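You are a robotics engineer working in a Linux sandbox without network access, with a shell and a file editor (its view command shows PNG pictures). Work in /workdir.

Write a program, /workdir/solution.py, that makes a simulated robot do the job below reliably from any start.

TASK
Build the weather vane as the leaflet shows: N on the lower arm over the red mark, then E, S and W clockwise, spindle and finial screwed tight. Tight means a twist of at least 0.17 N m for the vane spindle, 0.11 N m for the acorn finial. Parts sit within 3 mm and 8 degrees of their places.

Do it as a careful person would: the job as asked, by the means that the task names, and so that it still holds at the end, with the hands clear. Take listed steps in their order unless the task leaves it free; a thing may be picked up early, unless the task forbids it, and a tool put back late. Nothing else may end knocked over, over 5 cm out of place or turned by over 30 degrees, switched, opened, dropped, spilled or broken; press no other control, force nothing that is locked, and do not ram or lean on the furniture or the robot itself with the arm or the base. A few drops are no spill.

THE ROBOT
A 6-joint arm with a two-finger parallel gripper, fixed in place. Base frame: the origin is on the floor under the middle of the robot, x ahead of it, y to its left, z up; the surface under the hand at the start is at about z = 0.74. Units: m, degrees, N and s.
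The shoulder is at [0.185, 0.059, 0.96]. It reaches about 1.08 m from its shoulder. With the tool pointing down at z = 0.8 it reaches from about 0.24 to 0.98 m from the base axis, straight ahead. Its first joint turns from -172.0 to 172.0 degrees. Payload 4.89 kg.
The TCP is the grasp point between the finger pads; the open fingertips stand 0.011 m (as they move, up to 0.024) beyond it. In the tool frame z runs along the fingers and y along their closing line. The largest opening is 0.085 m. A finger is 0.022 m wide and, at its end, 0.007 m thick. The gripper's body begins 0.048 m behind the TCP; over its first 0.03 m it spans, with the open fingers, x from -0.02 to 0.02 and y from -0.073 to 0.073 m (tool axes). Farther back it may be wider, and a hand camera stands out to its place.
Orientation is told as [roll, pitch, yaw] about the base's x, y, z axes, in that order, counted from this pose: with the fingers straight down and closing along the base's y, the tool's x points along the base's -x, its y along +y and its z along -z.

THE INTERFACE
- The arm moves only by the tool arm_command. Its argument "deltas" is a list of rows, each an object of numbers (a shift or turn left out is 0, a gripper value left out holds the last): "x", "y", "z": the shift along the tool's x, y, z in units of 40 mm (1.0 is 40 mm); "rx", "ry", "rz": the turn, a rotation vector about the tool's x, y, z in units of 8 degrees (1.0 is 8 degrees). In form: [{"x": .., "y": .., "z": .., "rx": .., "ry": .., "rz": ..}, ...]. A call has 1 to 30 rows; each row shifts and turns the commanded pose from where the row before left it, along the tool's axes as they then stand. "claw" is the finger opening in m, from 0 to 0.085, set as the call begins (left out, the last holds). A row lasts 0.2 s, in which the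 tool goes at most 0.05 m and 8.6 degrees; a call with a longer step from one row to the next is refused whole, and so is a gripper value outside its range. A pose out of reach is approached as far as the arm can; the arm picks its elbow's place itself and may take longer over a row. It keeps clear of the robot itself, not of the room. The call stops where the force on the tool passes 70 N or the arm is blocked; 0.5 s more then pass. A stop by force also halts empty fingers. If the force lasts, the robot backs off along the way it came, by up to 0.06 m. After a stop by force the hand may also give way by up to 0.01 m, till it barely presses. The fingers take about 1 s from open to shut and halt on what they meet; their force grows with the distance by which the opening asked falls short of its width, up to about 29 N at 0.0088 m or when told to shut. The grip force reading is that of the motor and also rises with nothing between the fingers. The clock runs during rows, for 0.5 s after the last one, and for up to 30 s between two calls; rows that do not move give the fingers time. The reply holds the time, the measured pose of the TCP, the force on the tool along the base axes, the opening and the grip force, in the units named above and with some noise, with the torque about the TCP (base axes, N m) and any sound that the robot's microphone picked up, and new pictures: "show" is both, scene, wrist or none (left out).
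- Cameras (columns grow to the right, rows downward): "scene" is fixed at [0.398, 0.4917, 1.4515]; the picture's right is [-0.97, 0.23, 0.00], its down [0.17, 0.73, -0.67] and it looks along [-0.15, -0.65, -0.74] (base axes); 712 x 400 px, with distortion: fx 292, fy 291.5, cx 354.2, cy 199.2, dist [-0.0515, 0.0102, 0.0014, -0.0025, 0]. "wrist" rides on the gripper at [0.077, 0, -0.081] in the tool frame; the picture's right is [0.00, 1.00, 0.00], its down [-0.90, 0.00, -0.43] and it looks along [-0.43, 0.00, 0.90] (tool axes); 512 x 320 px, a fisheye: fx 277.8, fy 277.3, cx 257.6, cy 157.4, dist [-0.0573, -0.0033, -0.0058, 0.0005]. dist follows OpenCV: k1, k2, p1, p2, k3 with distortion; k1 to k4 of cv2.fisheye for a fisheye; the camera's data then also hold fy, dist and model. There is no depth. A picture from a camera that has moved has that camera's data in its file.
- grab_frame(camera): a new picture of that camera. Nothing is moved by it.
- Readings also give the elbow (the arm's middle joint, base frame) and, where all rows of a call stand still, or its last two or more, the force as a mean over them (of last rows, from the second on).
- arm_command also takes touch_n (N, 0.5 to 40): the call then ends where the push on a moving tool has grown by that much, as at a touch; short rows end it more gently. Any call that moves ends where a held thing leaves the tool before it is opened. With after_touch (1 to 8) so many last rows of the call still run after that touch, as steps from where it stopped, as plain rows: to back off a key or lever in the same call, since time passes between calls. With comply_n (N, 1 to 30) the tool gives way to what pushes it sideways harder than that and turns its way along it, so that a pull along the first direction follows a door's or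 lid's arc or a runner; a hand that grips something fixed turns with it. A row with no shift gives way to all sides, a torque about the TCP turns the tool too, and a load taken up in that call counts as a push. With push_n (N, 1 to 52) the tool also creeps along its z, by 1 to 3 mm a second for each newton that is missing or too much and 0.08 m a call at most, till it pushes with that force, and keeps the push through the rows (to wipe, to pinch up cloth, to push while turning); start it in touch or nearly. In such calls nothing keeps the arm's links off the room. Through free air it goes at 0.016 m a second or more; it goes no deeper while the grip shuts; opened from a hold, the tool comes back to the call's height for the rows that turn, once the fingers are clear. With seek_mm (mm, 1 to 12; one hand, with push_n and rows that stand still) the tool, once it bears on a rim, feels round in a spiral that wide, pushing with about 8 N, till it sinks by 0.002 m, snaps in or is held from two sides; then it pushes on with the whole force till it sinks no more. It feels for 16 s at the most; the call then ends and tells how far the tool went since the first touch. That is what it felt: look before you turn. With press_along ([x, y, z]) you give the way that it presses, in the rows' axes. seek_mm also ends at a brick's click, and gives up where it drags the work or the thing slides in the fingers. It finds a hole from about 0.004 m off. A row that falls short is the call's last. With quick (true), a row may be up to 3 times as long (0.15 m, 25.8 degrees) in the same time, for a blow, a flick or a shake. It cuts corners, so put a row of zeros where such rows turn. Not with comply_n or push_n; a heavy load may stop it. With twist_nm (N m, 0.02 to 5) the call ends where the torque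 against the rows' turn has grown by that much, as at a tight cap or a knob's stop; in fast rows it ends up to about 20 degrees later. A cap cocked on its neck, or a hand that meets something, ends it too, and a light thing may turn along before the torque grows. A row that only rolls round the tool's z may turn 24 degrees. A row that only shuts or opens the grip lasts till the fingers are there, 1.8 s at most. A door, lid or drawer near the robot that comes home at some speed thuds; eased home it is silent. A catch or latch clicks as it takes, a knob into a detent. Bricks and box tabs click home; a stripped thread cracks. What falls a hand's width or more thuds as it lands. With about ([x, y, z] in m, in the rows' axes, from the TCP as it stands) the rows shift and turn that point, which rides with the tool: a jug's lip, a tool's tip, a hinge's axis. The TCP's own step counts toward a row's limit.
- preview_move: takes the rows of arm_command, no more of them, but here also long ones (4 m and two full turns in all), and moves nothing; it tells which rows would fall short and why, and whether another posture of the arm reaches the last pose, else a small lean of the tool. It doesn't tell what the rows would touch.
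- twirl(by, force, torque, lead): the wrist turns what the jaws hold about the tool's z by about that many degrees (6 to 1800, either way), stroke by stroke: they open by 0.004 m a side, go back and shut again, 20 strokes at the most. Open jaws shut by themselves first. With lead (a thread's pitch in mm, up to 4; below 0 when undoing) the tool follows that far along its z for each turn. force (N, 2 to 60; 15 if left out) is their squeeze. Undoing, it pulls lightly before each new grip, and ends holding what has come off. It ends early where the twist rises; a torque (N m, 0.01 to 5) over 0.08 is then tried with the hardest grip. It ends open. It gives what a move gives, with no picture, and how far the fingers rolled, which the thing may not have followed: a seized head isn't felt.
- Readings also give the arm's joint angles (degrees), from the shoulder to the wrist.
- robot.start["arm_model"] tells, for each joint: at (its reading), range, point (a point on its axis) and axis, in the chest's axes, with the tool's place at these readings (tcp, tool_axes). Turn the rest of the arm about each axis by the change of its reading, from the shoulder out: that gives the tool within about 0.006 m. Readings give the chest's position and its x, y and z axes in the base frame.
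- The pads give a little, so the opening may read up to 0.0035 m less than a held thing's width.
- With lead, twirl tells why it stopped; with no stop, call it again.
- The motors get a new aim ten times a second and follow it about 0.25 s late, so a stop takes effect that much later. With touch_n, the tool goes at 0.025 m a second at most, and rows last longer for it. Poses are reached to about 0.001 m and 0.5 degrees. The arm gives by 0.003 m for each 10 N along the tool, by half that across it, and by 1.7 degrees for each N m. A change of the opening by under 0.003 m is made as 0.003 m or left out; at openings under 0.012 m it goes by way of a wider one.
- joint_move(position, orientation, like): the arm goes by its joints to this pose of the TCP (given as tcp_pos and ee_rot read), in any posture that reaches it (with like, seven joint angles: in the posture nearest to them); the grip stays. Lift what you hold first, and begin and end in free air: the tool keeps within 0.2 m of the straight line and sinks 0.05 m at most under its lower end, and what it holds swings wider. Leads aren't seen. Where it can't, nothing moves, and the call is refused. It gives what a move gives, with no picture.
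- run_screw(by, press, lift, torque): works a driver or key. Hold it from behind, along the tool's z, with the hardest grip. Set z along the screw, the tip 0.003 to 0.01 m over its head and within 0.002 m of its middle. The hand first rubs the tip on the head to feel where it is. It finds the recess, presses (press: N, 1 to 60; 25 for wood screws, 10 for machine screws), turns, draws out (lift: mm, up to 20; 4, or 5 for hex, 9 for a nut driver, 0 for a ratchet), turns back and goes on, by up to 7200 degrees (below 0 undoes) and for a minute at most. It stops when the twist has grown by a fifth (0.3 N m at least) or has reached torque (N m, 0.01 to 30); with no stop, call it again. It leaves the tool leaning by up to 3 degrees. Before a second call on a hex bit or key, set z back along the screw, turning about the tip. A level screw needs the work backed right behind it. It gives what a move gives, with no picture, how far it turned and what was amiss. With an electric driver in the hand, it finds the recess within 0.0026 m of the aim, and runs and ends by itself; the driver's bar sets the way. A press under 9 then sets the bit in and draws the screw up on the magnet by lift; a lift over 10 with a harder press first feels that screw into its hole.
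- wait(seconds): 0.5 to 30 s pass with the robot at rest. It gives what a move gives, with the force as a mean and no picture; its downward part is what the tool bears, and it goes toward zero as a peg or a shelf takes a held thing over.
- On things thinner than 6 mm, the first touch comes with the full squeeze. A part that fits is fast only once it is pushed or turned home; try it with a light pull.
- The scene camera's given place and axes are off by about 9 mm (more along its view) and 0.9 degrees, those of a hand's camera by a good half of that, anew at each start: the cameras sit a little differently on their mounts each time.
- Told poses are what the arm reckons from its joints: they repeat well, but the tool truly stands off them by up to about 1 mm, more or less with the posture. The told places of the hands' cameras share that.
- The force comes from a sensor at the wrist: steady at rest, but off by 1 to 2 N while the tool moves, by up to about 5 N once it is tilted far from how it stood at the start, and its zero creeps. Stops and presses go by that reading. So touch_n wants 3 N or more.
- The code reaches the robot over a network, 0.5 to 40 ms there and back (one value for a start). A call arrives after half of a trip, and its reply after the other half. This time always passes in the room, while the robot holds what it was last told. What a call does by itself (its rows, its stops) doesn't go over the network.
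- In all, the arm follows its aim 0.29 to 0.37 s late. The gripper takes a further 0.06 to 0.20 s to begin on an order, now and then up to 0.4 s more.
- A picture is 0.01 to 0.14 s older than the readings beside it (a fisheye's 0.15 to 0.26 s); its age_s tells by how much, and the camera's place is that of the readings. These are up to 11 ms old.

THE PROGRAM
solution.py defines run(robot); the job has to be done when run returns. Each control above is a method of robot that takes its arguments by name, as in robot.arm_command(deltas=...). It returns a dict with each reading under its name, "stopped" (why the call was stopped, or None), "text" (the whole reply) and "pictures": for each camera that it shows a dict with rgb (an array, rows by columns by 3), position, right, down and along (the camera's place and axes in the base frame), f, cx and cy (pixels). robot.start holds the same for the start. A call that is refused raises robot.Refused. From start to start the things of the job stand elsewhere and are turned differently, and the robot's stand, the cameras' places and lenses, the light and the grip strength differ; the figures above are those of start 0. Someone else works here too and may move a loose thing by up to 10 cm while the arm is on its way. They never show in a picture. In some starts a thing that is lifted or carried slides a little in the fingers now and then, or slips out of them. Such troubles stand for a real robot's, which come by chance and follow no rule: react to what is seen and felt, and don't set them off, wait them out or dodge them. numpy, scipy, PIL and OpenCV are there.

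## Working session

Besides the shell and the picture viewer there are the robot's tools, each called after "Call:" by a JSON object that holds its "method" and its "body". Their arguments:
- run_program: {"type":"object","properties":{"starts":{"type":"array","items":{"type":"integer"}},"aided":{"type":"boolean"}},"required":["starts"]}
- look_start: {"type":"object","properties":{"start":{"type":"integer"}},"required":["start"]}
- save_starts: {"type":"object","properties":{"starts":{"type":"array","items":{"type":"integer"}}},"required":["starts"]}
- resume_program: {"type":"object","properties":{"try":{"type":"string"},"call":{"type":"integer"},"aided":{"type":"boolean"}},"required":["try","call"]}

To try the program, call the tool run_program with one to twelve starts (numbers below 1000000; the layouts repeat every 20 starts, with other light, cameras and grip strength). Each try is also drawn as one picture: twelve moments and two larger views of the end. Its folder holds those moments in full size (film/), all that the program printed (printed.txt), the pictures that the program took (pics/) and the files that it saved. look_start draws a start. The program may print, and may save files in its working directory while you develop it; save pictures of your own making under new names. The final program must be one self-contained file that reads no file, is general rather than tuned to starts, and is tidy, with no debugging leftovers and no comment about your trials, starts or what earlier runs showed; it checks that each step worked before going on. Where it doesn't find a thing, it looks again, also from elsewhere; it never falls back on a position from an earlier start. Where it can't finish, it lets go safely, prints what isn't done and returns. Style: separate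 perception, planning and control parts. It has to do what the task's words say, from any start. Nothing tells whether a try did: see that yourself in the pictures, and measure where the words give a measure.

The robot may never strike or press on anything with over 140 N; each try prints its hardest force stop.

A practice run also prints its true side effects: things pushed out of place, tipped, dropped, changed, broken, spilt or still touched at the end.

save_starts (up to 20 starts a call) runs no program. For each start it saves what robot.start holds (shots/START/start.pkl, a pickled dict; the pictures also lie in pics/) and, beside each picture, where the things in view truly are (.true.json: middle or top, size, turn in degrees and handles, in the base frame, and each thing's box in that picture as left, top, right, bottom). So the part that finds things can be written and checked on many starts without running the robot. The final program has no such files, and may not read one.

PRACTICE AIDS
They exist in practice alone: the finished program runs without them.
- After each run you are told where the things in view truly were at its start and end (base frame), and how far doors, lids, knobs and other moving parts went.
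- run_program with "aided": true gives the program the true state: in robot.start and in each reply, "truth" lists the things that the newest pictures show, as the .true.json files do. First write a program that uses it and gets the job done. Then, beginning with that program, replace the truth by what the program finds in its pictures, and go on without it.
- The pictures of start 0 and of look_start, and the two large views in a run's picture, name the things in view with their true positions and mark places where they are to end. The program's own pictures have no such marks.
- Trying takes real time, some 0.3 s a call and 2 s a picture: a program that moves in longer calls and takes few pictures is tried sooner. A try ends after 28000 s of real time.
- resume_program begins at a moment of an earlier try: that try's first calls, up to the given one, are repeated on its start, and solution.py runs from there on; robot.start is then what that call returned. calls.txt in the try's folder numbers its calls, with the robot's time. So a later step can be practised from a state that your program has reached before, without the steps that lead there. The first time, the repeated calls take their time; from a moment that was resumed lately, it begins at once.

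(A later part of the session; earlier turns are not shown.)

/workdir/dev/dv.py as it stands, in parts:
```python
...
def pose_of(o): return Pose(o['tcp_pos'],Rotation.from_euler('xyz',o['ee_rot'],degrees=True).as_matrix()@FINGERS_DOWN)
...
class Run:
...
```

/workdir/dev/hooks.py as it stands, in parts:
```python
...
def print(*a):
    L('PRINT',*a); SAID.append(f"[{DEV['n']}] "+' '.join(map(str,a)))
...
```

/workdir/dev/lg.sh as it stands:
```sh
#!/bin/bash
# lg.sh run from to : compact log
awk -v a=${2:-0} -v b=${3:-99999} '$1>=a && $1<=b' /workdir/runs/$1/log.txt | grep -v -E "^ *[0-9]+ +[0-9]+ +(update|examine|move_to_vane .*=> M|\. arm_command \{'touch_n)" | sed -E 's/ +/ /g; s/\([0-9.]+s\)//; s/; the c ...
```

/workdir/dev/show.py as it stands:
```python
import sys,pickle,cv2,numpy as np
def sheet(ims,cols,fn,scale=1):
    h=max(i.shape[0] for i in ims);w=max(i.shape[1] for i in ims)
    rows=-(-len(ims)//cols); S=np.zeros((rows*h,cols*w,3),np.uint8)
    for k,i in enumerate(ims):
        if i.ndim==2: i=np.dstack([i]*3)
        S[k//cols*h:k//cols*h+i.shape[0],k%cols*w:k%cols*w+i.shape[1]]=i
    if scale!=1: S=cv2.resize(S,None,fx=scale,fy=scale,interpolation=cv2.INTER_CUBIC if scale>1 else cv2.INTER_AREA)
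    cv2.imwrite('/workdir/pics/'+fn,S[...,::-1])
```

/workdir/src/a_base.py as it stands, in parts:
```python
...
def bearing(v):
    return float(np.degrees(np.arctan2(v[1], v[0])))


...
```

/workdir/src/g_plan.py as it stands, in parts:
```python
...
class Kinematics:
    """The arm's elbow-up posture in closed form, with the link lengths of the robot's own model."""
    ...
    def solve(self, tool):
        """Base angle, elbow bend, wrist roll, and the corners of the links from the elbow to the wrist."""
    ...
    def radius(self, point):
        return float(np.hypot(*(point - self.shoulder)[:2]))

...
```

Call:
{"method": "run_program", "body": {"starts": [4,7,13,14,15,18,5,3], "aided": true}}

```text
start 4: the program ran to its end; ended at 1528 s after 566 calls; force stops 0; side effects: none; picture: runs/023_start4/film.png
truly, at the start (base frame, m): vane foot middle [0.452, -0.38, 0.803], turned 143.0 degrees; iron skirt middle [0.415, -0.23, 0.751], turned -148.0 degrees; large copper ball middle [0.31, -0.434, 0.761], turned -63.0 degrees; wide brass collar middle [0.22, -0.439, 0.748], turned -163.0 degrees; compass arm middle [0.764, -0.064, 0.75], turned -129.0 degrees; compass arm middle [0.867, -0.214, 0.757], turned -21.0 degrees; iron washer middle [0.621, -0.36, 0.744], turned -65.0 degrees; small copper ball middle [0.279, -0.329, 0.754], turned 133.0 degrees; small brass ring middle [0.147, -0.654, 0.744], turned 139.0 degrees; vane arrow middle [0.499, -0.541, 0.769], turned 40.0 degrees; small brass ring middle [0.382, -0.288, 0.744], turned -60.0 degrees; east letter middle [0.651, -0.01, 0.78], turned -135.0 degrees; north letter middle [0.602, -0.059, 0.78], turned -135.0 degrees; west letter middle [0.552, -0.108,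 0.78], turned -135.0 degrees; south letter middle [0.503, -0.158, 0.78], turned -135.0 degrees; vane spindle middle [0.217, -0.614, 0.794], turned -155.0 degrees
truly, at the end (base frame, m): vane foot middle [0.45, -0.381, 0.803], turned 143.0 degrees; iron skirt middle [0.449, -0.381, 0.763], turned -150.0 degrees; large copper ball middle [0.45, -0.381, 0.795], turned -42.0 degrees; compass arm middle [0.45, -0.381, 0.842], turned 143.0 degrees; compass arm middle [0.449, -0.381, 0.85], turned -128.0 degrees; iron washer middle [0.45, -0.381, 0.852], turned -59.0 degrees; small copper ball middle [0.45, -0.38, 0.9], turned 121.0 degrees; small brass ring middle [0.45, -0.381, 0.95], turned 177.0 degrees; vane arrow middle [0.434, -0.367, 0.95], turned 140.0 degrees; small brass ring middle [0.449, -0.381, 0.918], turned -72.0 degrees; east letter middle [0.513, -0.298, 0.876], turned -127.0 degrees; north letter middle [0.366, -0.317, 0.868], turned 143.0 degrees; west letter middle [0.385, -0.463, 0.876], turned -127.0 degrees; south letter middle [0.534, -0.444, 0.868], turned 143.0 degrees; vane spindle middle [0.45, -0.381, 0.909], turned -152.0 degrees; acorn finial middle [0.45, -0.381, 0.975], turned -123.0 degrees
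built 16 calls 566 pics 150 2359s; [89] The iron skirt: the iron skirt left the fingers. / [133] The large copper ball: the large copper ball left the fingers. / [565] The weather vane is built.

start 7: the program ran to its end; ended at 1430 s after 528 calls; force stops 0; side effects: none; picture: runs/023_start7/film.png
truly, at the start (base frame, m): vane foot middle [0.605, -0.5, 0.803], turned 139.0 degrees; iron skirt middle [0.647, -0.338, 0.751], turned -173.0 degrees; large copper ball middle [0.246, -0.727, 0.761], turned 47.0 degrees; wide brass collar middle [0.55, -0.306, 0.748], turned -116.0 degrees; compass arm middle [0.915, -0.13, 0.757], turned -128.0 degrees; compass arm middle [0.909, -0.276, 0.762], turned -132.0 degrees; iron washer middle [0.648, -0.209, 0.744], turned 128.0 degrees; small copper ball middle [0.491, -0.344, 0.754], turned -4.0 degrees; small brass ring middle [0.312, -0.697, 0.744], turned 123.0 degrees; vane arrow middle [0.459, -0.632, 0.768], turned 96.0 degrees; small brass ring middle [0.713, -0.433, 0.744], turned -33.0 degrees; east letter middle [0.762, -0.002, 0.78], turned -137.0 degrees; north letter middle [0.711, -0.05, 0.78], turned -137.0 degrees; west letter middle [0.661, -0.098, 0.78], turned -137.0 degrees; south letter middle [0.61, -0.146, 0.78], turned -137.0 degrees; vane spindle middle [0.272, -0.568, 0.794], turned -152.0 degrees
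truly, at the end (base frame, m): vane foot middle [0.606, -0.5, 0.803], turned 139.0 degrees; iron skirt middle [0.605, -0.5, 0.763], turned 180.0 degrees; large copper ball middle [0.605, -0.501, 0.795], turned 76.0 degrees; compass arm middle [0.605, -0.5, 0.85], turned 48.0 degrees; compass arm middle [0.605, -0.5, 0.842], turned 139.0 degrees; iron washer middle [0.605, -0.501, 0.852], turned 102.0 degrees; small copper ball middle [0.606, -0.501, 0.9], turned -13.0 degrees; small brass ring middle [0.605, -0.501, 0.95], turned 143.0 degrees; vane arrow middle [0.59, -0.487, 0.95], turned 138.0 degrees; small brass ring middle [0.605, -0.5, 0.918], turned -43.0 degrees; east letter middle [0.675, -0.423, 0.876], turned -132.0 degrees; north letter middle [0.527, -0.431, 0.868], turned 140.0 degrees; west letter middle [0.535, -0.579, 0.876], turned -131.0 degrees; south letter middle [0.684, -0.57, 0.868], turned 139.0 degrees; vane spindle middle [0.606, -0.5, 0.909], turned -140.0 degrees; acorn finial middle [0.606, -0.5, 0.975], turned -139.0 degrees
built 16 calls 528 pics 146 2193s; [347] The letter W: the letter W left the fingers. / [527] The weather vane is built.

start 13: the program ran to its end; ended at 1750 s after 634 calls; force stops 0; side effects: none; picture: runs/023_start13/film.png
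truly, at the start (base frame, m): vane foot middle [0.521, -0.355, 0.803], turned -25.0 degrees; iron skirt middle [0.474, -0.164, 0.751], turned 72.0 degrees; large copper ball middle [0.394, -0.288, 0.761], turned -29.0 degrees; wide brass collar middle [0.313, -0.444, 0.748], turned -12.0 degrees; compass arm middle [0.967, -0.108, 0.757], turned -151.0 degrees; compass arm middle [0.877, -0.232, 0.762], turned -150.0 degrees; iron washer middle [0.634, -0.46, 0.744], turned 94.0 degrees; small copper ball middle [0.419, -0.484, 0.754], turned -132.0 degrees; small brass ring middle [0.627, -0.536, 0.744], turned 56.0 degrees; vane arrow middle [0.429, -0.738, 0.769], turned -73.0 degrees; small brass ring middle [0.305, -0.373, 0.744], turned 37.0 degrees; east letter middle [0.805, -0.086, 0.78], turned -145.0 degrees; north letter middle [0.748, -0.126, 0.78], turned -145.0 degrees; west letter middle [0.691, -0.167, 0.78], turned -145.0 degrees; south letter middle [0.634, -0.207, 0.78], turned -145.0 degrees; vane spindle middle [0.24, -0.663, 0.794], turned -98.0 degrees
truly, at the end (base frame, m): vane foot middle [0.52, -0.355, 0.803], turned -24.0 degrees; iron skirt middle [0.52, -0.355, 0.763], turned 62.0 degrees; large copper ball middle [0.52, -0.355, 0.795], turned -22.0 degrees; wide brass collar middle [0.52, -0.355, 0.823], turned 23.0 degrees; compass arm middle [0.52, -0.355, 0.85], turned 64.0 degrees; compass arm middle [0.52, -0.355, 0.842], turned 154.0 degrees; iron washer middle [0.52, -0.355, 0.852], turned 67.0 degrees; small copper ball middle [0.52, -0.355, 0.9], turned -155.0 degrees; small brass ring middle [0.52, -0.355, 0.918], turned 46.0 degrees; vane arrow middle [0.539, -0.364, 0.95], turned -24.0 degrees; small brass ring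 middle [0.52, -0.355, 0.95], turned 59.0 degrees; east letter middle [0.473, -0.449, 0.876], turned 65.0 degrees; north letter middle [0.614, -0.4, 0.868], turned -25.0 degrees; west letter middle [0.566, -0.261, 0.876], turned 66.0 degrees; south letter middle [0.425, -0.309, 0.868], turned -25.0 degrees; vane spindle middle [0.52, -0.355, 0.909], turned -90.0 degrees
built 16 calls 634 pics 171 2707s; [183] The compass arm: the compass arm left the fingers. / [337] The letter S: it would not go home. / [416] The letter W: the letter W left the fingers. / [477] The small brass ring: the small brass ring left the fingers. / [633] The weather vane is built.

start 14: the program ran to its end; ended at 1566 s after 541 calls; force stops 0; side effects: none; picture: runs/023_start14/film.png
truly, at the start (base frame, m): vane foot middle [0.459, -0.366, 0.803], turned 50.0 degrees; iron skirt middle [0.236, -0.586, 0.751], turned -126.0 degrees; large copper ball middle [0.289, -0.695, 0.761], turned -69.0 degrees; wide brass collar middle [0.585, -0.576, 0.748], turned -37.0 degrees; compass arm middle [0.756, -0.201, 0.75], turned 41.0 degrees; compass arm middle [0.8, -0.334, 0.762], turned -113.0 degrees; iron washer middle [0.453, -0.568, 0.744], turned 98.0 degrees; small copper ball middle [0.392, -0.516, 0.754], turned 69.0 degrees; small brass ring middle [0.324, -0.593, 0.744], turned -111.0 degrees; vane arrow middle [0.512, -0.582, 0.768], turned 44.0 degrees; small brass ring middle [0.512, -0.829, 0.744], turned 84.0 degrees; east letter middle [0.706, -0.133, 0.78], turned -133.0 degrees; north letter middle [0.658, -0.184, 0.78], turned -133.0 degrees; west letter middle [0.61, -0.235, 0.78], turned -133.0 degrees; south letter middle [0.563,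 -0.287, 0.78], turned -133.0 degrees; vane spindle middle [0.166, -0.61, 0.794], turned -144.0 degrees
truly, at the end (base frame, m): vane foot middle [0.459, -0.366, 0.803], turned 50.0 degrees; iron skirt middle [0.46, -0.365, 0.763], turned -71.0 degrees; large copper ball middle [0.46, -0.365, 0.795], turned -44.0 degrees; compass arm middle [0.459, -0.366, 0.842], turned -131.0 degrees; compass arm middle [0.459, -0.366, 0.85], turned -42.0 degrees; iron washer middle [0.459, -0.365, 0.852], turned 91.0 degrees; small copper ball middle [0.459, -0.365, 0.9], turned 84.0 degrees; vane arrow middle [0.472, -0.349, 0.95], turned 50.0 degrees; small brass ring middle [0.459, -0.365, 0.95], turned 57.0 degrees; east letter middle [0.537, -0.436, 0.876], turned 139.0 degrees; north letter middle [0.528, -0.287, 0.868], turned 46.0 degrees; west letter middle [0.381, -0.295, 0.876], turned 140.0 degrees; south letter middle [0.39, -0.445, 0.868], turned 50.0 degrees; vane spindle middle [0.459, -0.366, 0.909], turned -132.0 degrees; acorn finial middle [0.459, -0.366, 0.975], turned -57.0 degrees
built 16 calls 541 pics 141 2371s; [228] The iron washer: the fingers shut to 0 mm, not to 31 mm. / [540] The weather vane is built.

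start 15: the program ran to its end; ended at 1386 s after 497 calls; force stops 0; side effects: none; picture: runs/023_start15/film.png
truly, at the start (base frame, m): vane foot middle [0.552, -0.276, 0.803], turned 90.0 degrees; iron skirt middle [0.322, -0.321, 0.751], turned -16.0 degrees; large copper ball middle [0.45, -0.088, 0.761], turned -164.0 degrees; wide brass collar middle [0.192, -0.37, 0.748], turned 77.0 degrees; compass arm middle [0.79, -0.116, 0.762], turned -152.0 degrees; compass arm middle [0.858, -0.147, 0.762], turned -136.0 degrees; iron washer middle [0.34, -0.223, 0.744], turned 110.0 degrees; small copper ball middle [0.31, -0.596, 0.754], turned 6.0 degrees; small brass ring middle [0.243, -0.388, 0.744], turned 146.0 degrees; vane arrow middle [0.437, -0.513, 0.78], turned 145.0 degrees; small brass ring middle [0.258, -0.473, 0.744], turned 74.0 degrees; east letter middle [0.732, 0.054, 0.78], turned -141.0 degrees; north letter middle [0.677, 0.01, 0.78], turned -141.0 degrees; west letter middle [0.623, -0.033, 0.78], turned -141.0 degrees; south letter middle [0.568, -0.077, 0.78], turned -141.0 degrees; vane spindle middle [0.21, -0.444, 0.794], turned -144.0 degrees
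truly, at the end (base frame, m): vane foot middle [0.552, -0.276, 0.803], turned 90.0 degrees; iron skirt middle [0.551, -0.276, 0.763], turned 9.0 degrees; large copper ball middle [0.552, -0.275, 0.795], turned -178.0 degrees; compass arm middle [0.552, -0.275, 0.842], turned 90.0 degrees; compass arm middle [0.552, -0.275, 0.85], turned 179.0 degrees; iron washer middle [0.552, -0.275, 0.852], turned 125.0 degrees; small copper ball middle [0.552, -0.275, 0.9], turned 32.0 degrees; small brass ring middle [0.551, -0.276, 0.95], turned 160.0 degrees; vane arrow middle [0.552, -0.254, 0.95], turned 89.0 degrees; small brass ring middle [0.551, -0.276, 0.918], turned 103.0 degrees; east letter middle [0.656, -0.276, 0.876], turned 180.0 degrees; north letter middle [0.552, -0.17, 0.868], turned 90.0 degrees; west letter middle [0.447, -0.275, 0.876], turned 180.0 degrees; south letter middle [0.551, -0.381, 0.868], turned 90.0 degrees; vane spindle middle [0.552, -0.276, 0.909], turned -119.0 degrees; acorn finial middle [0.552, -0.276, 0.975], turned -131.0 degrees
built 16 calls 497 pics 139 2122s; [496] The weather vane is built.

start 18: the program ran to its end; ended at 1539 s after 656 calls; force stops 0; side effects: none; picture: runs/023_start18/film.png
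truly, at the start (base frame, m): vane foot middle [0.439, -0.398, 0.803], turned -31.0 degrees; iron skirt middle [0.351, -0.296, 0.751], turned -163.0 degrees; large copper ball middle [0.236, -0.694, 0.761], turned 117.0 degrees; wide brass collar middle [0.171, -0.534, 0.748], turned 98.0 degrees; compass arm middle [0.67, -0.236, 0.75], turned -143.0 degrees; compass arm middle [0.681, -0.352, 0.76], turned 37.0 degrees; iron washer middle [0.513, -0.543, 0.744], turned -87.0 degrees; small copper ball middle [0.524, -0.706, 0.754], turned 81.0 degrees; small brass ring middle [0.289, -0.382, 0.744], turned 0.0 degrees; vane arrow middle [0.326, -0.534, 0.768], turned 132.0 degrees; small brass ring middle [0.116, -0.572, 0.744], turned 113.0 degrees; east letter middle [0.575, -0.062, 0.78], turned -135.0 degrees; north letter middle [0.525, -0.111, 0.78], turned -135.0 degrees; west letter middle [0.475, -0.161, 0.78], turned -135.0 degrees; south letter middle [0.425, -0.21, 0.78], turned -135.0 degrees; vane spindle middle [0.253, -0.622, 0.794], turned -124.0 degrees
truly, at the end (base frame, m): vane foot middle [0.439, -0.398, 0.803], turned -31.0 degrees; iron skirt middle [0.438, -0.398, 0.763], turned -158.0 degrees; large copper ball middle [0.439, -0.398, 0.795], turned 130.0 degrees; compass arm middle [0.439, -0.398, 0.85], turned 57.0 degrees; compass arm middle [0.438, -0.398, 0.842], turned -33.0 degrees; iron washer middle [0.439, -0.398, 0.852], turned -104.0 degrees; small copper ball middle [0.439, -0.398, 0.9], turned 125.0 degrees; vane arrow middle [0.456, -0.41, 0.95], turned -32.0 degrees; small brass ring middle [0.438, -0.399, 0.95], turned 154.0 degrees; east letter middle [0.381, -0.486, 0.876], turned 59.0 degrees; north letter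 middle [0.527, -0.455, 0.868], turned -31.0 degrees; west letter middle [0.496, -0.31, 0.876], turned 59.0 degrees; south letter middle [0.35, -0.342, 0.868], turned -31.0 degrees; vane spindle middle [0.439, -0.398, 0.909], turned -130.0 degrees; acorn finial middle [0.178, -0.393, 0.752], turned 145.0 degrees; peg block middle [0.344, -0.654, 0.756], turned -128.0 degrees
cap
built 15 calls 656 pics 176 2278s; [534] The acorn finial: a pose was out of reach. / [552] The acorn finial: a pose was out of reach. / [569] The acorn finial: a pose was out of reach. / [586] The acorn finial: a pose was out of reach. / [604] The acorn finial: a pose was out of reach. / [621] The acorn finial: a pose was out of reach. / [638] The acorn finial: a pose was out of reach. / [656] The acorn finial: a pose was out of r

start 5: the program ran to its end; ended at 1502 s after 531 calls; force stops 0; side effects: none; picture: runs/023_start5/film.png
truly, at the start (base frame, m): vane foot middle [0.652, -0.353, 0.803], turned -137.0 degrees; iron skirt middle [0.473, -0.387, 0.751], turned 23.0 degrees; large copper ball middle [0.422, -0.467, 0.761], turned -59.0 degrees; wide brass collar middle [0.533, -0.574, 0.748], turned -122.0 degrees; compass arm middle [0.854, -0.259, 0.762], turned -134.0 degrees; compass arm middle [0.868, -0.36, 0.762], turned -153.0 degrees; iron washer middle [0.389, -0.787, 0.744], turned -35.0 degrees; small copper ball middle [0.313, -0.494, 0.754], turned -110.0 degrees; small brass ring middle [0.713, -0.44, 0.744], turned 153.0 degrees; vane arrow middle [0.604, -0.529, 0.768], turned -33.0 degrees; small brass ring middle [0.395, -0.665, 0.744], turned 62.0 degrees; east letter middle [0.875, -0.011, 0.78], turned -116.0 degrees; north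 letter middle [0.845, -0.074, 0.78], turned -116.0 degrees; west letter middle [0.814, -0.137, 0.78], turned -116.0 degrees; south letter middle [0.784, -0.2, 0.78], turned -116.0 degrees; vane spindle middle [0.486, -0.679, 0.794], turned -108.0 degrees
truly, at the end (base frame, m): vane foot middle [0.652, -0.354, 0.803], turned -137.0 degrees; iron skirt middle [0.652, -0.354, 0.763], turned 35.0 degrees; large copper ball middle [0.652, -0.354, 0.795], turned -45.0 degrees; compass arm middle [0.652, -0.354, 0.85], turned 133.0 degrees; compass arm middle [0.652, -0.354, 0.842], turned -137.0 degrees; iron washer middle [0.652, -0.354, 0.852], turned -11.0 degrees; small copper ball middle [0.652, -0.354, 0.9], turned -84.0 degrees; small brass ring middle [0.652, -0.354, 0.95], turned -159.0 degrees; vane arrow middle [0.636, -0.368, 0.95], turned -140.0 degrees; east letter middle [0.58, -0.277, 0.876], turned -46.0 degrees; north letter middle [0.575, -0.426, 0.868], turned -136.0 degrees; west letter middle [0.723, -0.431, 0.876], turned -47.0 degrees; south letter middle [0.728, -0.282, 0.868], turned -137.0 degrees; vane spindle middle [0.652, -0.354, 0.909], turned -108.0 degrees; acorn finial middle [0.652, -0.354, 0.975], turned -78.0 degrees
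built 16 calls 531 pics 135 2337s; [530] The weather vane is built.

start 3: the program ran to its end; ended at 1541 s after 547 calls; force stops 0; side effects: none; picture: runs/023_start3/film.png
truly, at the start (base frame, m): vane foot middle [0.666, -0.38, 0.803], turned -46.0 degrees; iron skirt middle [0.517, -0.23, 0.751], turned -21.0 degrees; large copper ball middle [0.351, -0.54, 0.761], turned 103.0 degrees; wide brass collar middle [0.244, -0.649, 0.748], turned 169.0 degrees; compass arm middle [0.811, -0.144, 0.75], turned 21.0 degrees; compass arm middle [0.887, -0.239, 0.76], turned 60.0 degrees; iron washer middle [0.442, -0.422, 0.744], turned 50.0 degrees; small copper ball middle [0.444, -0.339, 0.754], turned -49.0 degrees; small brass ring middle [0.473, -0.287, 0.744], turned -54.0 degrees; vane arrow middle [0.466, -0.688, 0.768], turned -51.0 degrees; small brass ring middle [0.619, -0.514, 0.744], turned -110.0 degrees; east letter middle [0.765, -0.03, 0.78], turned -148.0 degrees; north letter middle [0.706, -0.067, 0.78], turned -148.0 degrees; west letter middle [0.647, -0.104, 0.78], turned -148.0 degrees; south letter middle [0.587, -0.142, 0.78], turned -148.0 degrees; vane spindle middle [0.33, -0.672, 0.794], turned -133.0 degrees
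truly, at the end (base frame, m): vane foot middle [0.666, -0.381, 0.803], turned -46.0 degrees; iron skirt middle [0.666, -0.381, 0.763], turned -21.0 degrees; large copper ball middle [0.666, -0.38, 0.795], turned 152.0 degrees; compass arm middle [0.666, -0.38, 0.85], turned 43.0 degrees; compass arm middle [0.666, -0.381, 0.842], turned -46.0 degrees; iron washer middle [0.665, -0.38, 0.852], turned 59.0 degrees; small copper ball middle [0.666, -0.381, 0.9], turned -51.0 degrees; small brass ring middle [0.666, -0.38, 0.918], turned -58.0 degrees; vane arrow middle [0.68, -0.396, 0.95], turned -49.0 degrees; small brass ring middle [0.666, -0.38, 0.95], turned -128.0 degrees; east letter middle [0.59, -0.452, 0.876], turned 47.0 degrees; north letter middle [0.738, -0.456, 0.868], turned -45.0 degrees; west letter middle [0.742, -0.308, 0.876], turned 44.0 degrees; south letter middle [0.593, -0.305, 0.868], turned -46.0 degrees; vane spindle middle [0.666, -0.381, 0.909], turned -130.0 degrees; acorn finial middle [0.666, -0.381, 0.975], turned 58.0 degrees
built 16 calls 547 pics 147 2419s; [102] The large copper ball: the large copper ball is no longer where it was. / [363] The letter E: it sat too high. / [546] The weather vane is built.
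```

```bash
cd /workdir; dev/lg.sh 023_start18 510 570 230 | head -40; echo; dev/lg.sh 023_start13 585 640 200
```

```text
 510 1217 insert small brass ring M(G(P[116.3, -573.4, 765.4]y75.8l180 w20/38 c0.0) -> P[439.3, -397.9, 948.2]y44.0l0 s0)
 512 1224 track_foot [pic512] => True [foot@[439, -398, 63]y-31l0<err[0.2, -0.5, -0.3] y-31 l0>] 
 517 1230 feel P[439.2, -399.0, 972.1]y118.6l180 4 => False P[438.9, -398.6, 978.8]y118.6l180[0.7, 0.4, 1.6] 
 518 1238 . {'push_n': 6, 'seek_mm': 4} [0.4396, -0.3991, 0.9712] w 0.0196 F [0.9, 1.3, 2.3] the tool went since the first touch: [0.0003, -0.0004, 0.0] | it sank and bears again, or is held from two sides
 519 1239 feel P[439.6, -399.1, 972.1]y118.6l180 4 => True P[439.5, -399.1, 972.0]y118.6l179[0.4, 0.8, 0.8] 
 525 1252 track_foot [pic523 pic525] => True [foot@[440, -399, 63]y-30l0<err[0.6, -0.6, -0.3] y-31 l0>] 
 525 1252 seen_on_vane small brass ring [pic523 pic525] => small brass ring@[439, -399, 210]y-31l0<err[1.2, 0.5, -0.1] y154 l0> 
 525 1252 on_vane small brass ring => small brass ring@[439, -399, 210]y-31l0<err[1.2, 0.5, -0.1] y154 l0> 
 525 1252 complete acorn finial
 529 1263 found acorn finial@[179, -393, 12]y146l83
 529 1263 move_to_vane acorn finial@[179, -393, 12]y146l83 acorn finial => None 
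 529 1263 set_aside acorn finial@[179, -393, 12]y146l83
 529 1263 pick acorn finial@[179, -393, 12]y146l83 G(P[185.5, -384.2, 764.1]y-124.5l125 w24/42 c6.7)
 531 1268 last_look acorn finial@[179, -393, 12]y146l83 pic531 => P[-0.5, 0.1, 0.0]y-0.0l0 
 534 1273 PRINT The acorn finial: a pose was out of reach.
 534 1273 recover acorn finial
 536 1276 look_around [0.197, -0.367, 0.814]
 543 1292 complete acorn finial
 547 1302 found acorn finial@[179, -393, 12]y145l83
 547 1302 move_to_vane acorn finial@[179, -393, 12]y145l83 acorn finial => None 
 547 1302 set_aside acorn finial@[179, -393, 12]y145l83
 547 1302 pick acorn finial@[179, -393, 12]y145l83 G(P[185.8, -384.2, 764.1]y-124.8l125 w24/42 c10.7)
 549 1307 last_look acorn finial@[179, -393, 12]y145l83 pic549 => P[-1.5, 0.0, 0.0]y0.1l0 
 552 1312 PRINT The acorn finial: a pose was out of reach.
 552 1312 recover acorn finial
 554 1315 look_around [0.198, -0.367, 0.814]
 560 1330 complete acorn finial
 564 1340 found acorn finial@[179, -393, 12]y145l83
 564 1340 move_to_vane acorn finial@[179, -393, 12]y145l83 acorn finial => None 
 564 1340 set_aside acorn finial@[179, -393, 12]y145l83
 564 1340 pick acorn finial@[179, -393, 12]y145l83 G(P[185.7, -384.1, 764.1]y-124.8l125 w24/42 c14.7)
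 566 1345 last_look acorn finial@[179, -393, 12]y145l83 pic566 => P[-0.9, -0.0, 0.0]y0.0l0 
 569 1349 PRINT The acorn finial: a pose was out of reach.
 569 1349 recover acorn finial

 585 1489 last_look acorn finial@[287, -597, 12]y-148l83 pic585 => P[5.9, 4.1, 0.0]y-0.6l0 
 587 1494 feel P[282.1, -588.4, 766.0]y120.9l135 5 => True P[281.8, -588.8, 764.8]y121.2l135[-1.6, 1.6, -1.7] 
 589 1496 . {'claw': 0.0} [0.2821, -0.5885, 0.7663] w 0.0249 F [-1.0, 2.2, -1.7] 
 590 1498 put_down M(G(P[282.6, -589.4, 766.0]y121.6l135 w24/42 c5.3) -> P[197.5, -564.8, 740.0]y166.6l0 s0)
 592 1505 feel P[194.5, -577.3, 767.1]y76.6l142 3.5 => False P[195.0, -577.9, 773.2]y76.5l142[3.5, -2.9, 2.8] 
 598 1516 found acorn finial@[198, -564, 20]y164l0
 598 1516 pick acorn finial@[198, -564, 20]y164l0 G(P[198.2, -564.3, 776.5]y89.5l180 w24/42 c0.0)
 600 1520 last_look acorn finial@[198, -564, 20]y164l0 pic600 => P[0.6, 0.6, 0.0]y-0.0l0 
 602 1525 feel P[198.7, -563.7, 776.5]y89.5l180 5 => True P[198.2, -564.1, 776.0]y89.5l180[0.4, -1.1, 0.3] 
 605 1528 . {'claw': 0.0} [0.1984, -0.564, 0.7763] w 0.0239 F [0.8, -0.8, 0.1] 
 606 1530 insert acorn finial M(G(P[198.2, -564.3, 776.5]y89.5l180 w24/42 c0.0) -> P[519.8, -354.1, 955.6]y-158.8l0 s0)
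 608 1536 track_foot [pic608] => True [foot@[519, -354, 62]y-24l0<err[-0.7, 0.7, -0.9] y-24 l0>] 
 611 1540 feel P[519.6, -354.1, 994.1]y125.6l180 4 => False P[519.4, -353.8, 997.2]y125.7l180[0.1, -0.7, -0.1] 
 611 1540 screw acorn finial
 612 1603 . twirl {'by': 900, 'force': 30, 'torque': 0.17600000000000002, 'lead': 1.25} [0.5199, -0.3542, 0.9964] w 0.0352 F [0.9, -1.2, -0.5] fingers rolled: 900.0 | strokes: 7
 613 1669 . twirl {'by': 900, 'force': 30, 'torque': 0.17600000000000002, 'lead': 1.25} [0.5208, -0.3548, 0.9945] w 0.0352 F [0.3, -1.2, -0.6] fingers rolled: 900.0 | strokes: 7
 614 1706 . twirl {'by': 900, 'force': 30, 'torque': 0.17600000000000002, 'lead': 1.25} [0.52, -0.3534, 0.9936] w 0.0352 F [0.6, -1.3, -0.8] fingers rolled: 354.0 | strokes: 5 | stopped: the twist at 
 620 1719 track_foot [pic618 pic620] => True [foot@[520, -354, 62]y-24l0<err[-0.3, 0.9, -0.9] y-24 l0>] 
 620 1719 seen_on_vane acorn finial [pic618 pic620] => acorn finial@[520, -354, 235]y-23l0 
 620 1719 on_vane acorn finial => acorn finial@[520, -354, 235]y-23l0 
 620 1719 point_north vane arrow
 624 1729 track_foot [pic622 pic624] => True [foot@[519, -354, 62]y-24l0<err[-1.0, 0.9, -0.9] y-24 l0>] 
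 624 1729 seen_on_vane vane arrow [pic622 pic624] => vane arrow@[538, -364, 209]y-29l0<err[0.2, 0.9, -1.1] y-29 l0> 
 626 1736 feel P[592.0, -386.8, 950.6]y155.8l180 4 => True P[591.8, -386.4, 950.9]y155.7l180[0.2, -2.0, -0.5] 
 633 1749 track_foot [pic631 pic633] => True [foot@[519, -354, 62]y-24l0<err[-1.1, 1.1, -0.9] y-24 l0>] 
 633 1749 seen_on_vane vane arrow [pic631 pic633] => vane arrow@[539, -363, 209]y-24l0<err[-0.3, 1.5, -0.9] y-24 l0> 
 633 1749 PRINT The weather vane is built.
 633 1749 put_back
```

```bash
cd /workdir && dev/lg.sh 023_start13 320 352 200 | head -40; echo; dev/lg.sh 023_start3 345 385 200; grep -h TIGHT runs/023*/log.txt | cut -c1-150 | head -20
```

```text
 320 879 . {'push_n': 6, 'seek_mm': 4} [0.4062, -0.3076, 0.9084] w 0.0061 F [6.1, -3.4, 2.2] the tool went since the first touch: [-0.0123, 0.0026, -0.0084]
 321 880 feel P[406.2, -307.6, 895.2]y-23.3l178 4 => False P[406.6, -307.5, 908.6]y-23.3l179[4.7, -3.6, 1.0] 
 322 897 . {'push_n': 6, 'seek_mm': 4} [0.4088, -0.306, 0.9084] w 0.0061 F [3.0, -2.4, 3.5] the tool went since the first touch: [0.0026, 0.0015, -0.0002]
 325 900 track_foot [pic325] => True [foot@[520, -354, 62]y-24l0<err[0.1, 1.1, -0.9] y-24 l0>] 
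 327 903 feel P[423.6, -310.8, 895.2]y-24.1l180 4 => False P[424.1, -310.6, 923.5]y-24.1l180[0.6, -0.5, 0.8] 
 328 908 . {'push_n': 6, 'seek_mm': 4} [0.4256, -0.3118, 0.9112] w 0.0061 F [0.5, -1.0, 0.6] the tool went since the first touch: [0.0017, -0.0012, -0.0121] | it sank and bears again, or is held from 
 329 909 feel P[425.6, -311.8, 895.2]y-24.0l179 4 => False P[425.5, -311.7, 911.2]y-24.1l179[0.1, -0.7, 0.8] 
 330 926 . {'push_n': 6, 'seek_mm': 4} [0.4255, -0.3114, 0.9107] w 0.0061 F [-1.5, -1.3, 5.3] the tool went since the first touch: [0.0, 0.0004, -0.0004]
 333 929 track_foot [pic333] => True [foot@[520, -354, 62]y-24l0<err[-0.0, 1.3, -0.9] y-24 l0>] 
 335 932 feel P[424.0, -311.4, 895.2]y-24.2l180 4 => False P[424.3, -311.2, 911.2]y-24.2l180[1.0, -0.8, 0.4] 
 336 950 . {'push_n': 6, 'seek_mm': 4} [0.4238, -0.3109, 0.9102] w 0.0061 F [0.7, -1.7, 4.2] the tool went since the first touch: [-0.0003, 0.0002, -0.0008]
 337 951 PRINT The letter S: it would not go home.
 337 951 recover letter S
 337 951 put_back
 337 951 put_down M(G(P[423.2, -310.3, 933.6]y-24.4l180 w6/24 c0.0) -> P[633.7, -206.6, 749.0]y35.3l0 s0)
 340 959 feel P[633.5, -207.6, 807.6]y35.1l180 4 => False P[633.4, -207.7, 834.4]y35.1l180[0.1, -0.7, 0.0] 
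 341 976 . {'push_n': 6, 'seek_mm': 4} [0.6349, -0.2065, 0.8345] w 0.0061 F [-2.1, -1.7, 7.3] the tool went since the first touch: [0.0006, 0.0007, 0.0]
 343 980 complete letter S
 347 987 look_around [0.634, -0.207, 0.781]

 347 940 feel P[591.1, -452.6, 903.3]y44.2l180 4 => False P[591.3, -452.6, 919.8]y44.2l180[-0.8, 0.6, 1.3] 
 348 945 . {'push_n': 6, 'seek_mm': 4} [0.5904, -0.4501, 0.9049] w 0.0061 F [-0.8, 1.1, 1.0] the tool went since the first touch: [-0.0005, 0.0023, -0.0148] | it sank and bears again, or is held from 
 354 956 track_foot [pic352 pic354] => True [foot@[667, -381, 62]y-46l0<err[0.9, -0.6, -0.8] y-46 l0>] 
 354 956 seen_on_vane letter E [pic352 pic354] => letter E@[589, -451, 140]y47l0<err[0.0, 0.9, 3.6] y44 l0> 
 354 956 on_vane letter E => letter E@[589, -451, 140]y47l0<err[0.0, 0.9, 3.6] y44 l0> 
 354 956 reseat letter E letter E@[589, -451, 140]y47l0<err[0.0, 0.9, 3.6] y44 l0>
 357 965 feel P[589.0, -451.1, 908.2]y47.5l180 5 => True P[588.6, -450.8, 908.3]y47.2l180[-0.4, 0.1, 0.5] 
 360 968 . {'claw': 0.0} [0.5893, -0.4512, 0.9082] w 0.0061 F [-1.2, 1.6, 0.6] 
 361 975 . {'push_n': 6, 'seek_mm': 4} [0.5903, -0.4511, 0.9081] w 0.0061 F [-0.9, 0.2, 0.2] the tool went since the first touch: [0.001, 0.0005, 0.0001] | it sank and bears again, or is held from two
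 363 978 PRINT The letter E: it sat too high.
 363 978 recover letter E
 365 981 look_around [0.59, -0.451, 0.958]
 371 991 complete letter E
 375 999 track_foot [pic373 pic375] => True [foot@[667, -380, 62]y-46l0<err[0.9, -0.3, -0.8] y-46 l0>] 
 375 999 seen_on_vane letter E [pic373 pic375] => letter E@[590, -451, 137]y49l0<err[0.3, 0.6, 0.6] y47 l0> 
 375 999 on_vane letter E => letter E@[590, -451, 137]y49l0<err[0.3, 0.6, 0.6] y47 l0> 
 375 999 complete letter W
 379 1007 found letter W@[646, -103, 40]y32l0<err[-0.8, 0.7, 0.5] y-148 l0>
 379 1007 pick letter W@[646, -103, 40]y-148l0<err[-0.8, 0.7, 0.5] y-148 l0> G(P[646.2, -103.3, 809.1]y-147.6l180 w6/24 c0.2)
 381 1011 last_look letter W@[646, -103, 40]y-148l0<err[-0.8, 0.7, 0.5] y-148 l0> pic381 => P[-0.4, 1.6, -0.0]y-0.2l0 
 383 1015 feel P[645.5, -103.6, 809.1]y-147.7l180 5 => True P[645.9, -103.5, 808.9]y-148.0l180[0.3, 0.6, 0.9] 
 384 1017 . {'claw': 0.0} [0.6459, -0.1035, 0.8089] w 0.0061 F [0.2, 0.7, 0.8] 
 385 1019 insert letter W M(G(P[646.2, -103.3, 809.1]y-147.6l180 w6/24 c0.2) -> P[742.5, -307.5, 844.7]y43.9l0 s0)
```

```bash
cd /workdir && dev/lg.sh 023_start13 300 321 260; dev/lg.sh 023_start13 343 375 200 | head -30; grep -E "^ *53[2-4] " runs/023_start18/log.txt | cut -c1-400; sed -n 530,536p runs/023_start18/calls.txt | cut -c1-400; grep -h "sank and bears" runs/023*/log.txt | wc -l;  grep -h "seek_mm" runs/023*/log.txt | wc -l
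```

```text
 302 808 track_foot [pic300 pic302] => True [foot@[519, -354, 62]y-24l0<err[-0.7, 0.6, -0.9] y-24 l0>] 
 302 808 seen_on_vane letter N [pic300 pic302] => letter N@[615, -398, 128]y-25l0<err[0.0, 0.8, -0.1] y-24 l0> 
 302 808 on_vane letter N => letter N@[615, -398, 128]y-25l0<err[0.0, 0.8, -0.1] y-24 l0> 
 302 808 complete letter S
 306 814 found letter S@[634, -206, 40]y-144l0<err[-0.5, 1.1, 0.5] y-145 l0>
 306 814 pick letter S@[634, -206, 40]y-144l0<err[-0.5, 1.1, 0.5] y-145 l0> G(P[633.5, -205.9, 809.1]y-144.2l180 w6/24 c0.2)
 308 819 last_look letter S@[634, -206, 40]y-144l0<err[-0.5, 1.1, 0.5] y-145 l0> pic308 => P[-2.8, -7.1, 0.0]y0.6l0 
 310 823 feel P[632.7, -206.8, 809.1]y-143.6l180 5 => True P[632.6, -207.1, 809.2]y-143.4l180[0.2, -0.4, 0.5] 
 311 825 . {'claw': 0.0} [0.6326, -0.2071, 0.8092] w 0.0061 F [0.2, -0.6, 0.2] 
 312 827 insert letter S M(G(P[633.5, -205.9, 809.1]y-144.2l180 w6/24 c0.2) -> P[423.5, -311.3, 836.6]y-24.2l0 s0)
 315 840 track_foot [pic315] => True [foot@[520, -354, 62]y-24l0<err[0.1, 1.2, -0.9] y-24 l0>] 
 317 843 feel P[424.5, -311.5, 895.2]y-24.2l180 4 => False P[424.2, -311.0, 924.6]y-24.2l180[0.8, -0.9, 0.6] 
 318 860 . {'push_n': 6, 'seek_mm': 4} [0.4186, -0.3103, 0.9173] w 0.0061 F [-2.0, -0.9, 5.6] the tool went since the first touch: [-0.0059, 0.0011, -0.007]
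 319 862 feel P[418.6, -310.3, 895.2]y-24.0l179 4 => False P[418.4, -310.2, 916.8]y-24.0l179[-0.4, -1.0, -0.4] 
 320 879 . {'push_n': 6, 'seek_mm': 4} [0.4062, -0.3076, 0.9084] w 0.0061 F [6.1, -3.4, 2.2] the tool went since the first touch: [-0.0123, 0.0026, -0.0084]
 321 880 feel P[406.2, -307.6, 895.2]y-23.3l178 4 => False P[406.6, -307.5, 908.6]y-23.3l179[4.7, -3.6, 1.0] 
 343 980 complete letter S
 347 987 look_around [0.634, -0.207, 0.781]
 353 998 found letter S@[653, -193, 55]y36l0<err[-0.3, 0.6, -0.4] y35 l0>
 357 1007 found letter S@[653, -193, 54]y35l0<err[-0.2, 0.7, -0.5] y35 l0>
 357 1007 pick letter S@[653, -193, 54]y35l0<err[-0.2, 0.7, -0.5] y35 l0> G(P[652.8, -193.3, 823.1]y-145.4l180 w6/24 c0.2)
 359 1011 last_look letter S@[653, -193, 54]y35l0<err[-0.2, 0.7, -0.5] y35 l0> pic359 => P[-7.0, -22.3, 0.0]y2.0l0 
 361 1016 feel P[652.1, -193.0, 823.1]y-143.4l180 5 => True P[652.0, -192.7, 822.8]y-143.2l180[0.7, -0.3, 0.3] 
 362 1017 . {'claw': 0.0} [0.652, -0.1926, 0.8227] w 0.0061 F [0.7, -0.3, 0.3] 
 363 1020 insert letter S M(G(P[652.8, -193.3, 823.1]y-145.4l180 w6/24 c0.2) -> P[424.0, -311.1, 836.6]y-23.9l0 s0)
 365 1025 track_foot [pic365] => True [foot@[521, -354, 62]y-24l0<err[0.7, 0.6, -0.9] y-24 l0>] 
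 371 1033 feel P[424.4, -311.2, 895.2]y155.9l180 4 => False P[424.4, -311.5, 896.0]y155.9l180[0.2, -0.9, 0.6] 
 532   1270       . arm_command {'touch_n': 6} [0.1916, -0.3754, 0.7884] w 0.0424 F [-0.7, 0.2, -0.7] out of reach, approached as far as the arm can: row 5 (row 5: the arm would meet the robot's body; short by 0.004 m and 0.0 degrees)
 534   1273 PRINT The acorn finial: a pose was out of reach.
 534   1273 recover acorn finial
530 1267.3 s arm_command
531 1268.2 s arm_command
532 1270.2 s arm_command
533 1271.1 s arm_command
534 1272.8 s arm_command
535 1273.8 s arm_command
536 1275.8 s arm_command
64
74
```

```bash
cd /workdir/dev && export OMP_NUM_THREADS=1 && grep -h "out of reach, appr" ../runs/0[12]*/log.txt | sed -E 's/.*\} (\[[^]]*\]).*\((row [0-9]+: [^;]*);.*/\1 \2/' | cut -c1-150 | sort | uniq -c | sort -rn | head -20; cat > x16.py <<'E'
from dv import *
W=[]
for d in sorted(glob.glob('/workdir/runs/019*')+glob.glob('/workdir/runs/02[013]*')):
    if not os.path.exists(d+'/log.pkl'): continue
    r=Run(os.path.basename(d)); K=Kinematics(r.d['start'])
    for i,c in enumerate(r.d['calls']):
        t=pose_of(c['r']); base,bend,roll,l=K.solve(t)
        if K.radius(l[3])<0.33 or K.radius(l[2])<.27: W.append((round(K.radius(l[3]),3),round(K.radius(l[2]),3),round(bearing(l[3]-K.shoulder)),round(l[3][2],2),round(l[2][2],2),round(bend),os.path.basename(d),i+1,np.round(K.shoulder,2).tolist()))
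for w in sorted(W)[:25]: print(*w)
print(len(W))
E
python x16.py
```

```text
      1 [0.7079, -0.4202, 0.9744] row 15: joint 6 at its end (1 is at the shoulder)
      1 [0.7077, -0.419, 0.9695] row 16: joint 6 at its end (1 is at the shoulder)
      1 [0.7068, -0.4198, 0.974] row 15: joint 6 at its end (1 is at the shoulder)
      1 [0.7054, -0.4221, 1.0245] row 12: joint 6 at its end (1 is at the shoulder)
      1 [0.7051, -0.4224, 1.0236] row 12: joint 6 at its end (1 is at the shoulder)
      1 [0.7051, -0.4223, 1.0247] row 12: joint 6 at its end (1 is at the shoulder)
      1 [0.1916, -0.3759, 0.7884] row 5: the arm would meet the robot's body
      1 [0.1916, -0.3754, 0.7884] row 5: the arm would meet the robot's body
      1 [0.1913, -0.3759, 0.7886] row 5: the arm would meet the robot's body
      1 [0.1913, -0.3755, 0.7896] row 5: the arm would meet the robot's body
      1 [0.1913, -0.3753, 0.7888] row 5: the arm would meet the robot's body
      1 [0.1912, -0.3751, 0.7896] row 5: the arm would meet the robot's body
      1 [0.1911, -0.3757, 0.7893] row 5: the arm would meet the robot's body
      1 [0.191, -0.3761, 0.7878] row 5: the arm would meet the robot's body
0.272 0.192 -43 1.14 1.14 149 019_start0 32 [0.06, 0.0, 0.96]
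0.273 0.192 -43 1.13 1.14 149 019_start0 31 [0.06, 0.0, 0.96]
0.28 0.198 -56 1.13 1.13 148 021_start16 20 [0.06, 0.0, 0.96]
0.28 0.198 -56 1.13 1.13 148 021_start16 21 [0.06, 0.0, 0.96]
0.288 0.206 -32 1.13 1.11 149 020_start11 444 [0.06, -0.0, 0.96]
0.288 0.206 -32 1.13 1.11 149 020_start11 445 [0.06, -0.0, 0.96]
0.289 0.206 -46 1.13 1.12 148 020_start11 395 [0.06, -0.0, 0.96]
0.289 0.206 -46 1.13 1.12 148 020_start11 396 [0.06, -0.0, 0.96]
0.292 0.21 -31 1.25 1.23 135 021_start19 336 [0.06, 0.0, 0.96]
0.292 0.21 -31 1.25 1.23 135 021_start19 337 [0.06, 0.0, 0.96]
0.293 0.212 -14 1.13 1.11 149 019_start0 27 [0.06, 0.0, 0.96]
0.293 0.213 -14 1.13 1.11 149 019_start0 28 [0.06, 0.0, 0.96]
0.299 0.219 -12 1.13 1.1 149 020_start11 373 [0.06, -0.0, 0.96]
0.299 0.219 -11 1.13 1.1 149 020_start11 374 [0.06, -0.0, 0.96]
0.3 0.219 -34 1.13 1.1 148 023_start18 356 [0.06, -0.0, 0.96]
0.301 0.219 -34 1.13 1.1 148 023_start18 357 [0.06, -0.0, 0.96]
0.302 0.22 -28 1.13 1.11 148 021_start16 16 [0.06, 0.0, 0.96]
0.303 0.221 -28 1.13 1.11 148 021_start16 17 [0.06, 0.0, 0.96]
0.303 0.226 -39 1.15 1.1 148 019_start0 334 [0.06, 0.0, 0.96]
0.304 0.224 -44 1.36 1.33 120 021_start19 521 [0.06, 0.0, 0.96]
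0.304 0.224 -44 1.36 1.33 120 021_start19 522 [0.06, 0.0, 0.96]
0.304 0.226 -15 1.14 1.1 148 023_start18 71 [0.06, -0.0, 0.96]
0.305 0.225 -44 1.36 1.33 120 021_start19 439 [0.06, 0.0, 0.96]
0.305 0.226 -15 1.14 1.1 148 023_start18 72 [0.06, -0.0, 0.96]
0.306 0.225 -44 1.36 1.33 120 021_start19 440 [0.06, 0.0, 0.96]
248
```

View /workdir/runs/023_start18/film.png

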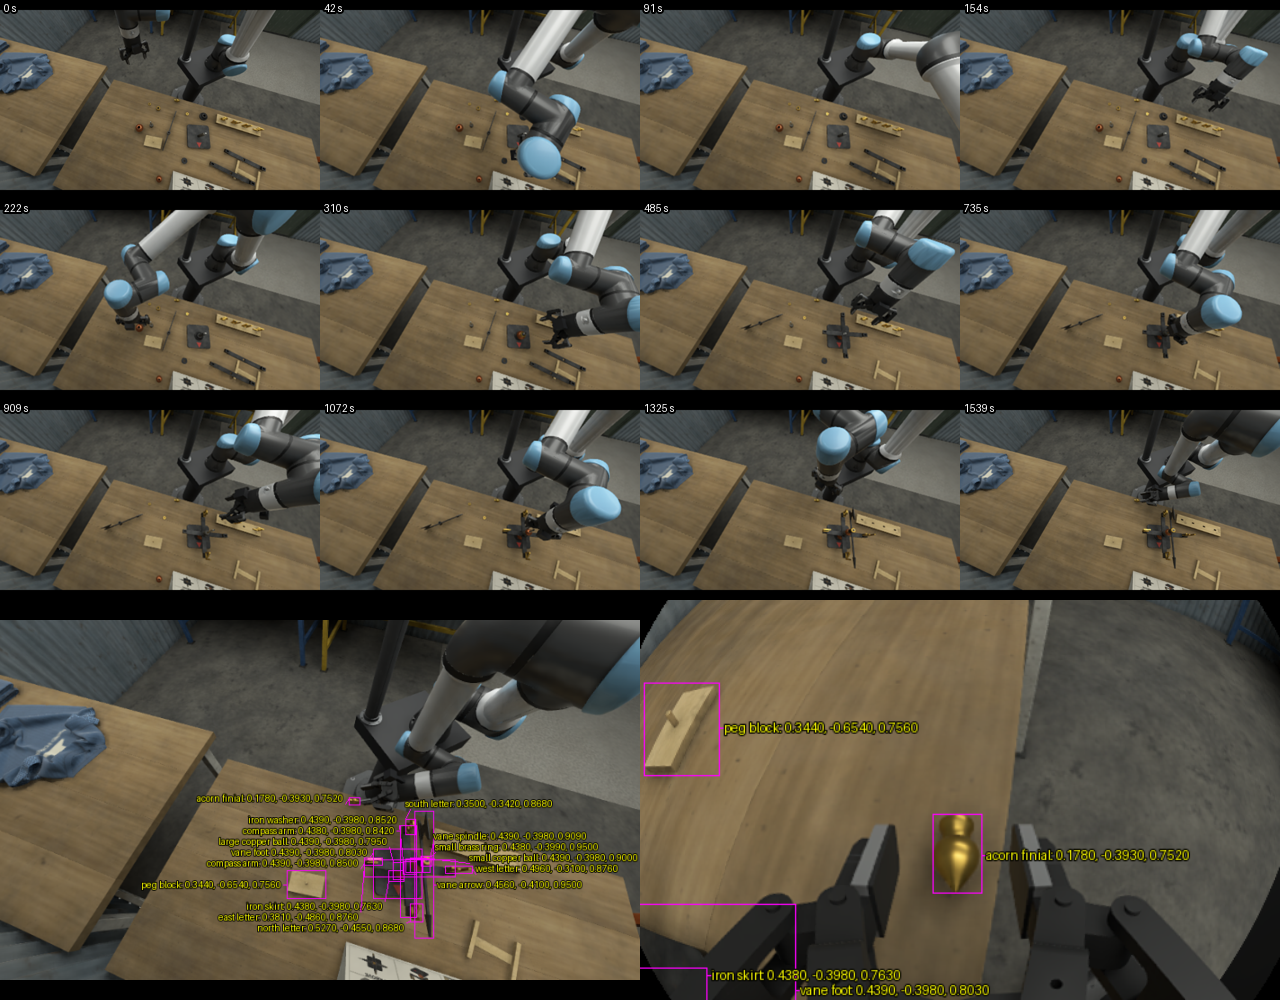

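```bash
cd /workdir/dev && export OMP_NUM_THREADS=1 && cat > x16.py <<'E'
from dv import *
r=Run('023_start18'); K=Kinematics(r.d['start']); t=pose_of(r.d['calls'][531]['r']); print(K.shoulder,K.solve(t), r.d['calls'][531]['r']['joint angles'])
W=[]
for d in sorted(glob.glob('/workdir/runs/019*')+glob.glob('/workdir/runs/02[013]*')):
    if not os.path.exists(d+'/log.pkl'): continue
    r=Run(os.path.basename(d)); K=Kinematics(r.d['start'])
    for i,c in enumerate(r.d['calls']):
        t=pose_of(c['r']); base,bend,roll,l=K.solve(t)
        if l[1:,2].min()<1.04 and not(d.endswith('023_start18') and i>528): W.append((min(np.hypot(*l[1:,:2].T)).round(3),round(min(map(K.radius,l[1:])),3),l[1:].round(2).tolist(),round(bend),os.path.basename(d),i+1,np.round(K.shoulder,2).tolist()))
for w in sorted(W)[:24:2]: print(*w)
E
python x16.py
```

```text
[ 0.06 -0.    0.96] (np.float64(-65.67226736937164), np.float64(147.41580525798094), np.float64(-136.47247925107865), array([[ 0.19, -0.29,  1.25],
       [ 0.15, -0.19,  0.87],
       [ 0.27, -0.14,  0.87],
       [ 0.3 , -0.21,  0.93]])) [-65.6, 47.4, 0.0, 147.4, 231.2, 134.3, -136.4]
0.235 0.239 [[0.02, -0.23, 1.05], [0.15, -0.26, 1.05], [0.13, -0.36, 1.03]] 144 020_start3 478 [0.06, 0.0, 0.96]
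0.237 0.221 [[0.09, -0.22, 0.96], [0.22, -0.2, 0.96], [0.24, -0.29, 1.0]] 149 023_start3 512 [0.06, 0.0, 0.96]
0.241 0.242 [[0.03, -0.24, 1.0], [0.16, -0.26, 1.0], [0.14, -0.36, 0.99]] 145 023_start3 505 [0.06, 0.0, 0.96]
0.242 0.244 [[0.02, -0.24, 1.0], [0.16, -0.26, 1.0], [0.14, -0.36, 0.99]] 145 020_start3 475 [0.06, 0.0, 0.96]
0.246 0.218 [[0.14, -0.2, 0.9], [0.26, -0.15, 0.9], [0.29, -0.23, 0.96]] 148 020_start6 512 [0.06, 0.0, 0.96]
0.246 0.246 [[0.03, -0.24, 0.97], [0.17, -0.26, 0.97], [0.15, -0.36, 0.96]] 145 023_start3 507 [0.06, 0.0, 0.96]
0.251 0.249 [[0.04, -0.25, 0.97], [0.17, -0.26, 0.97], [0.16, -0.36, 0.96]] 145 023_start3 511 [0.06, 0.0, 0.96]
0.251 0.25 [[0.04, -0.25, 0.95], [0.17, -0.26, 0.95], [0.16, -0.36, 0.94]] 145 023_start3 510 [0.06, 0.0, 0.96]
0.253 0.22 [[0.16, -0.2, 0.95], [0.28, -0.14, 0.95], [0.32, -0.21, 1.01]] 149 023_start3 516 [0.06, 0.0, 0.96]
0.255 0.231 [[0.13, -0.22, 1.02], [0.26, -0.18, 1.02], [0.29, -0.27, 1.0]] 146 019_start0 217 [0.06, 0.0, 0.96]
0.256 0.232 [[0.13, -0.22, 1.02], [0.26, -0.18, 1.02], [0.29, -0.27, 1.01]] 146 019_start0 216 [0.06, 0.0, 0.96]
0.256 0.262 [[0.01, -0.26, 0.93], [0.14, -0.28, 0.93], [0.12, -0.36, 0.99]] 143 021_start19 487 [0.06, 0.0, 0.96]
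```

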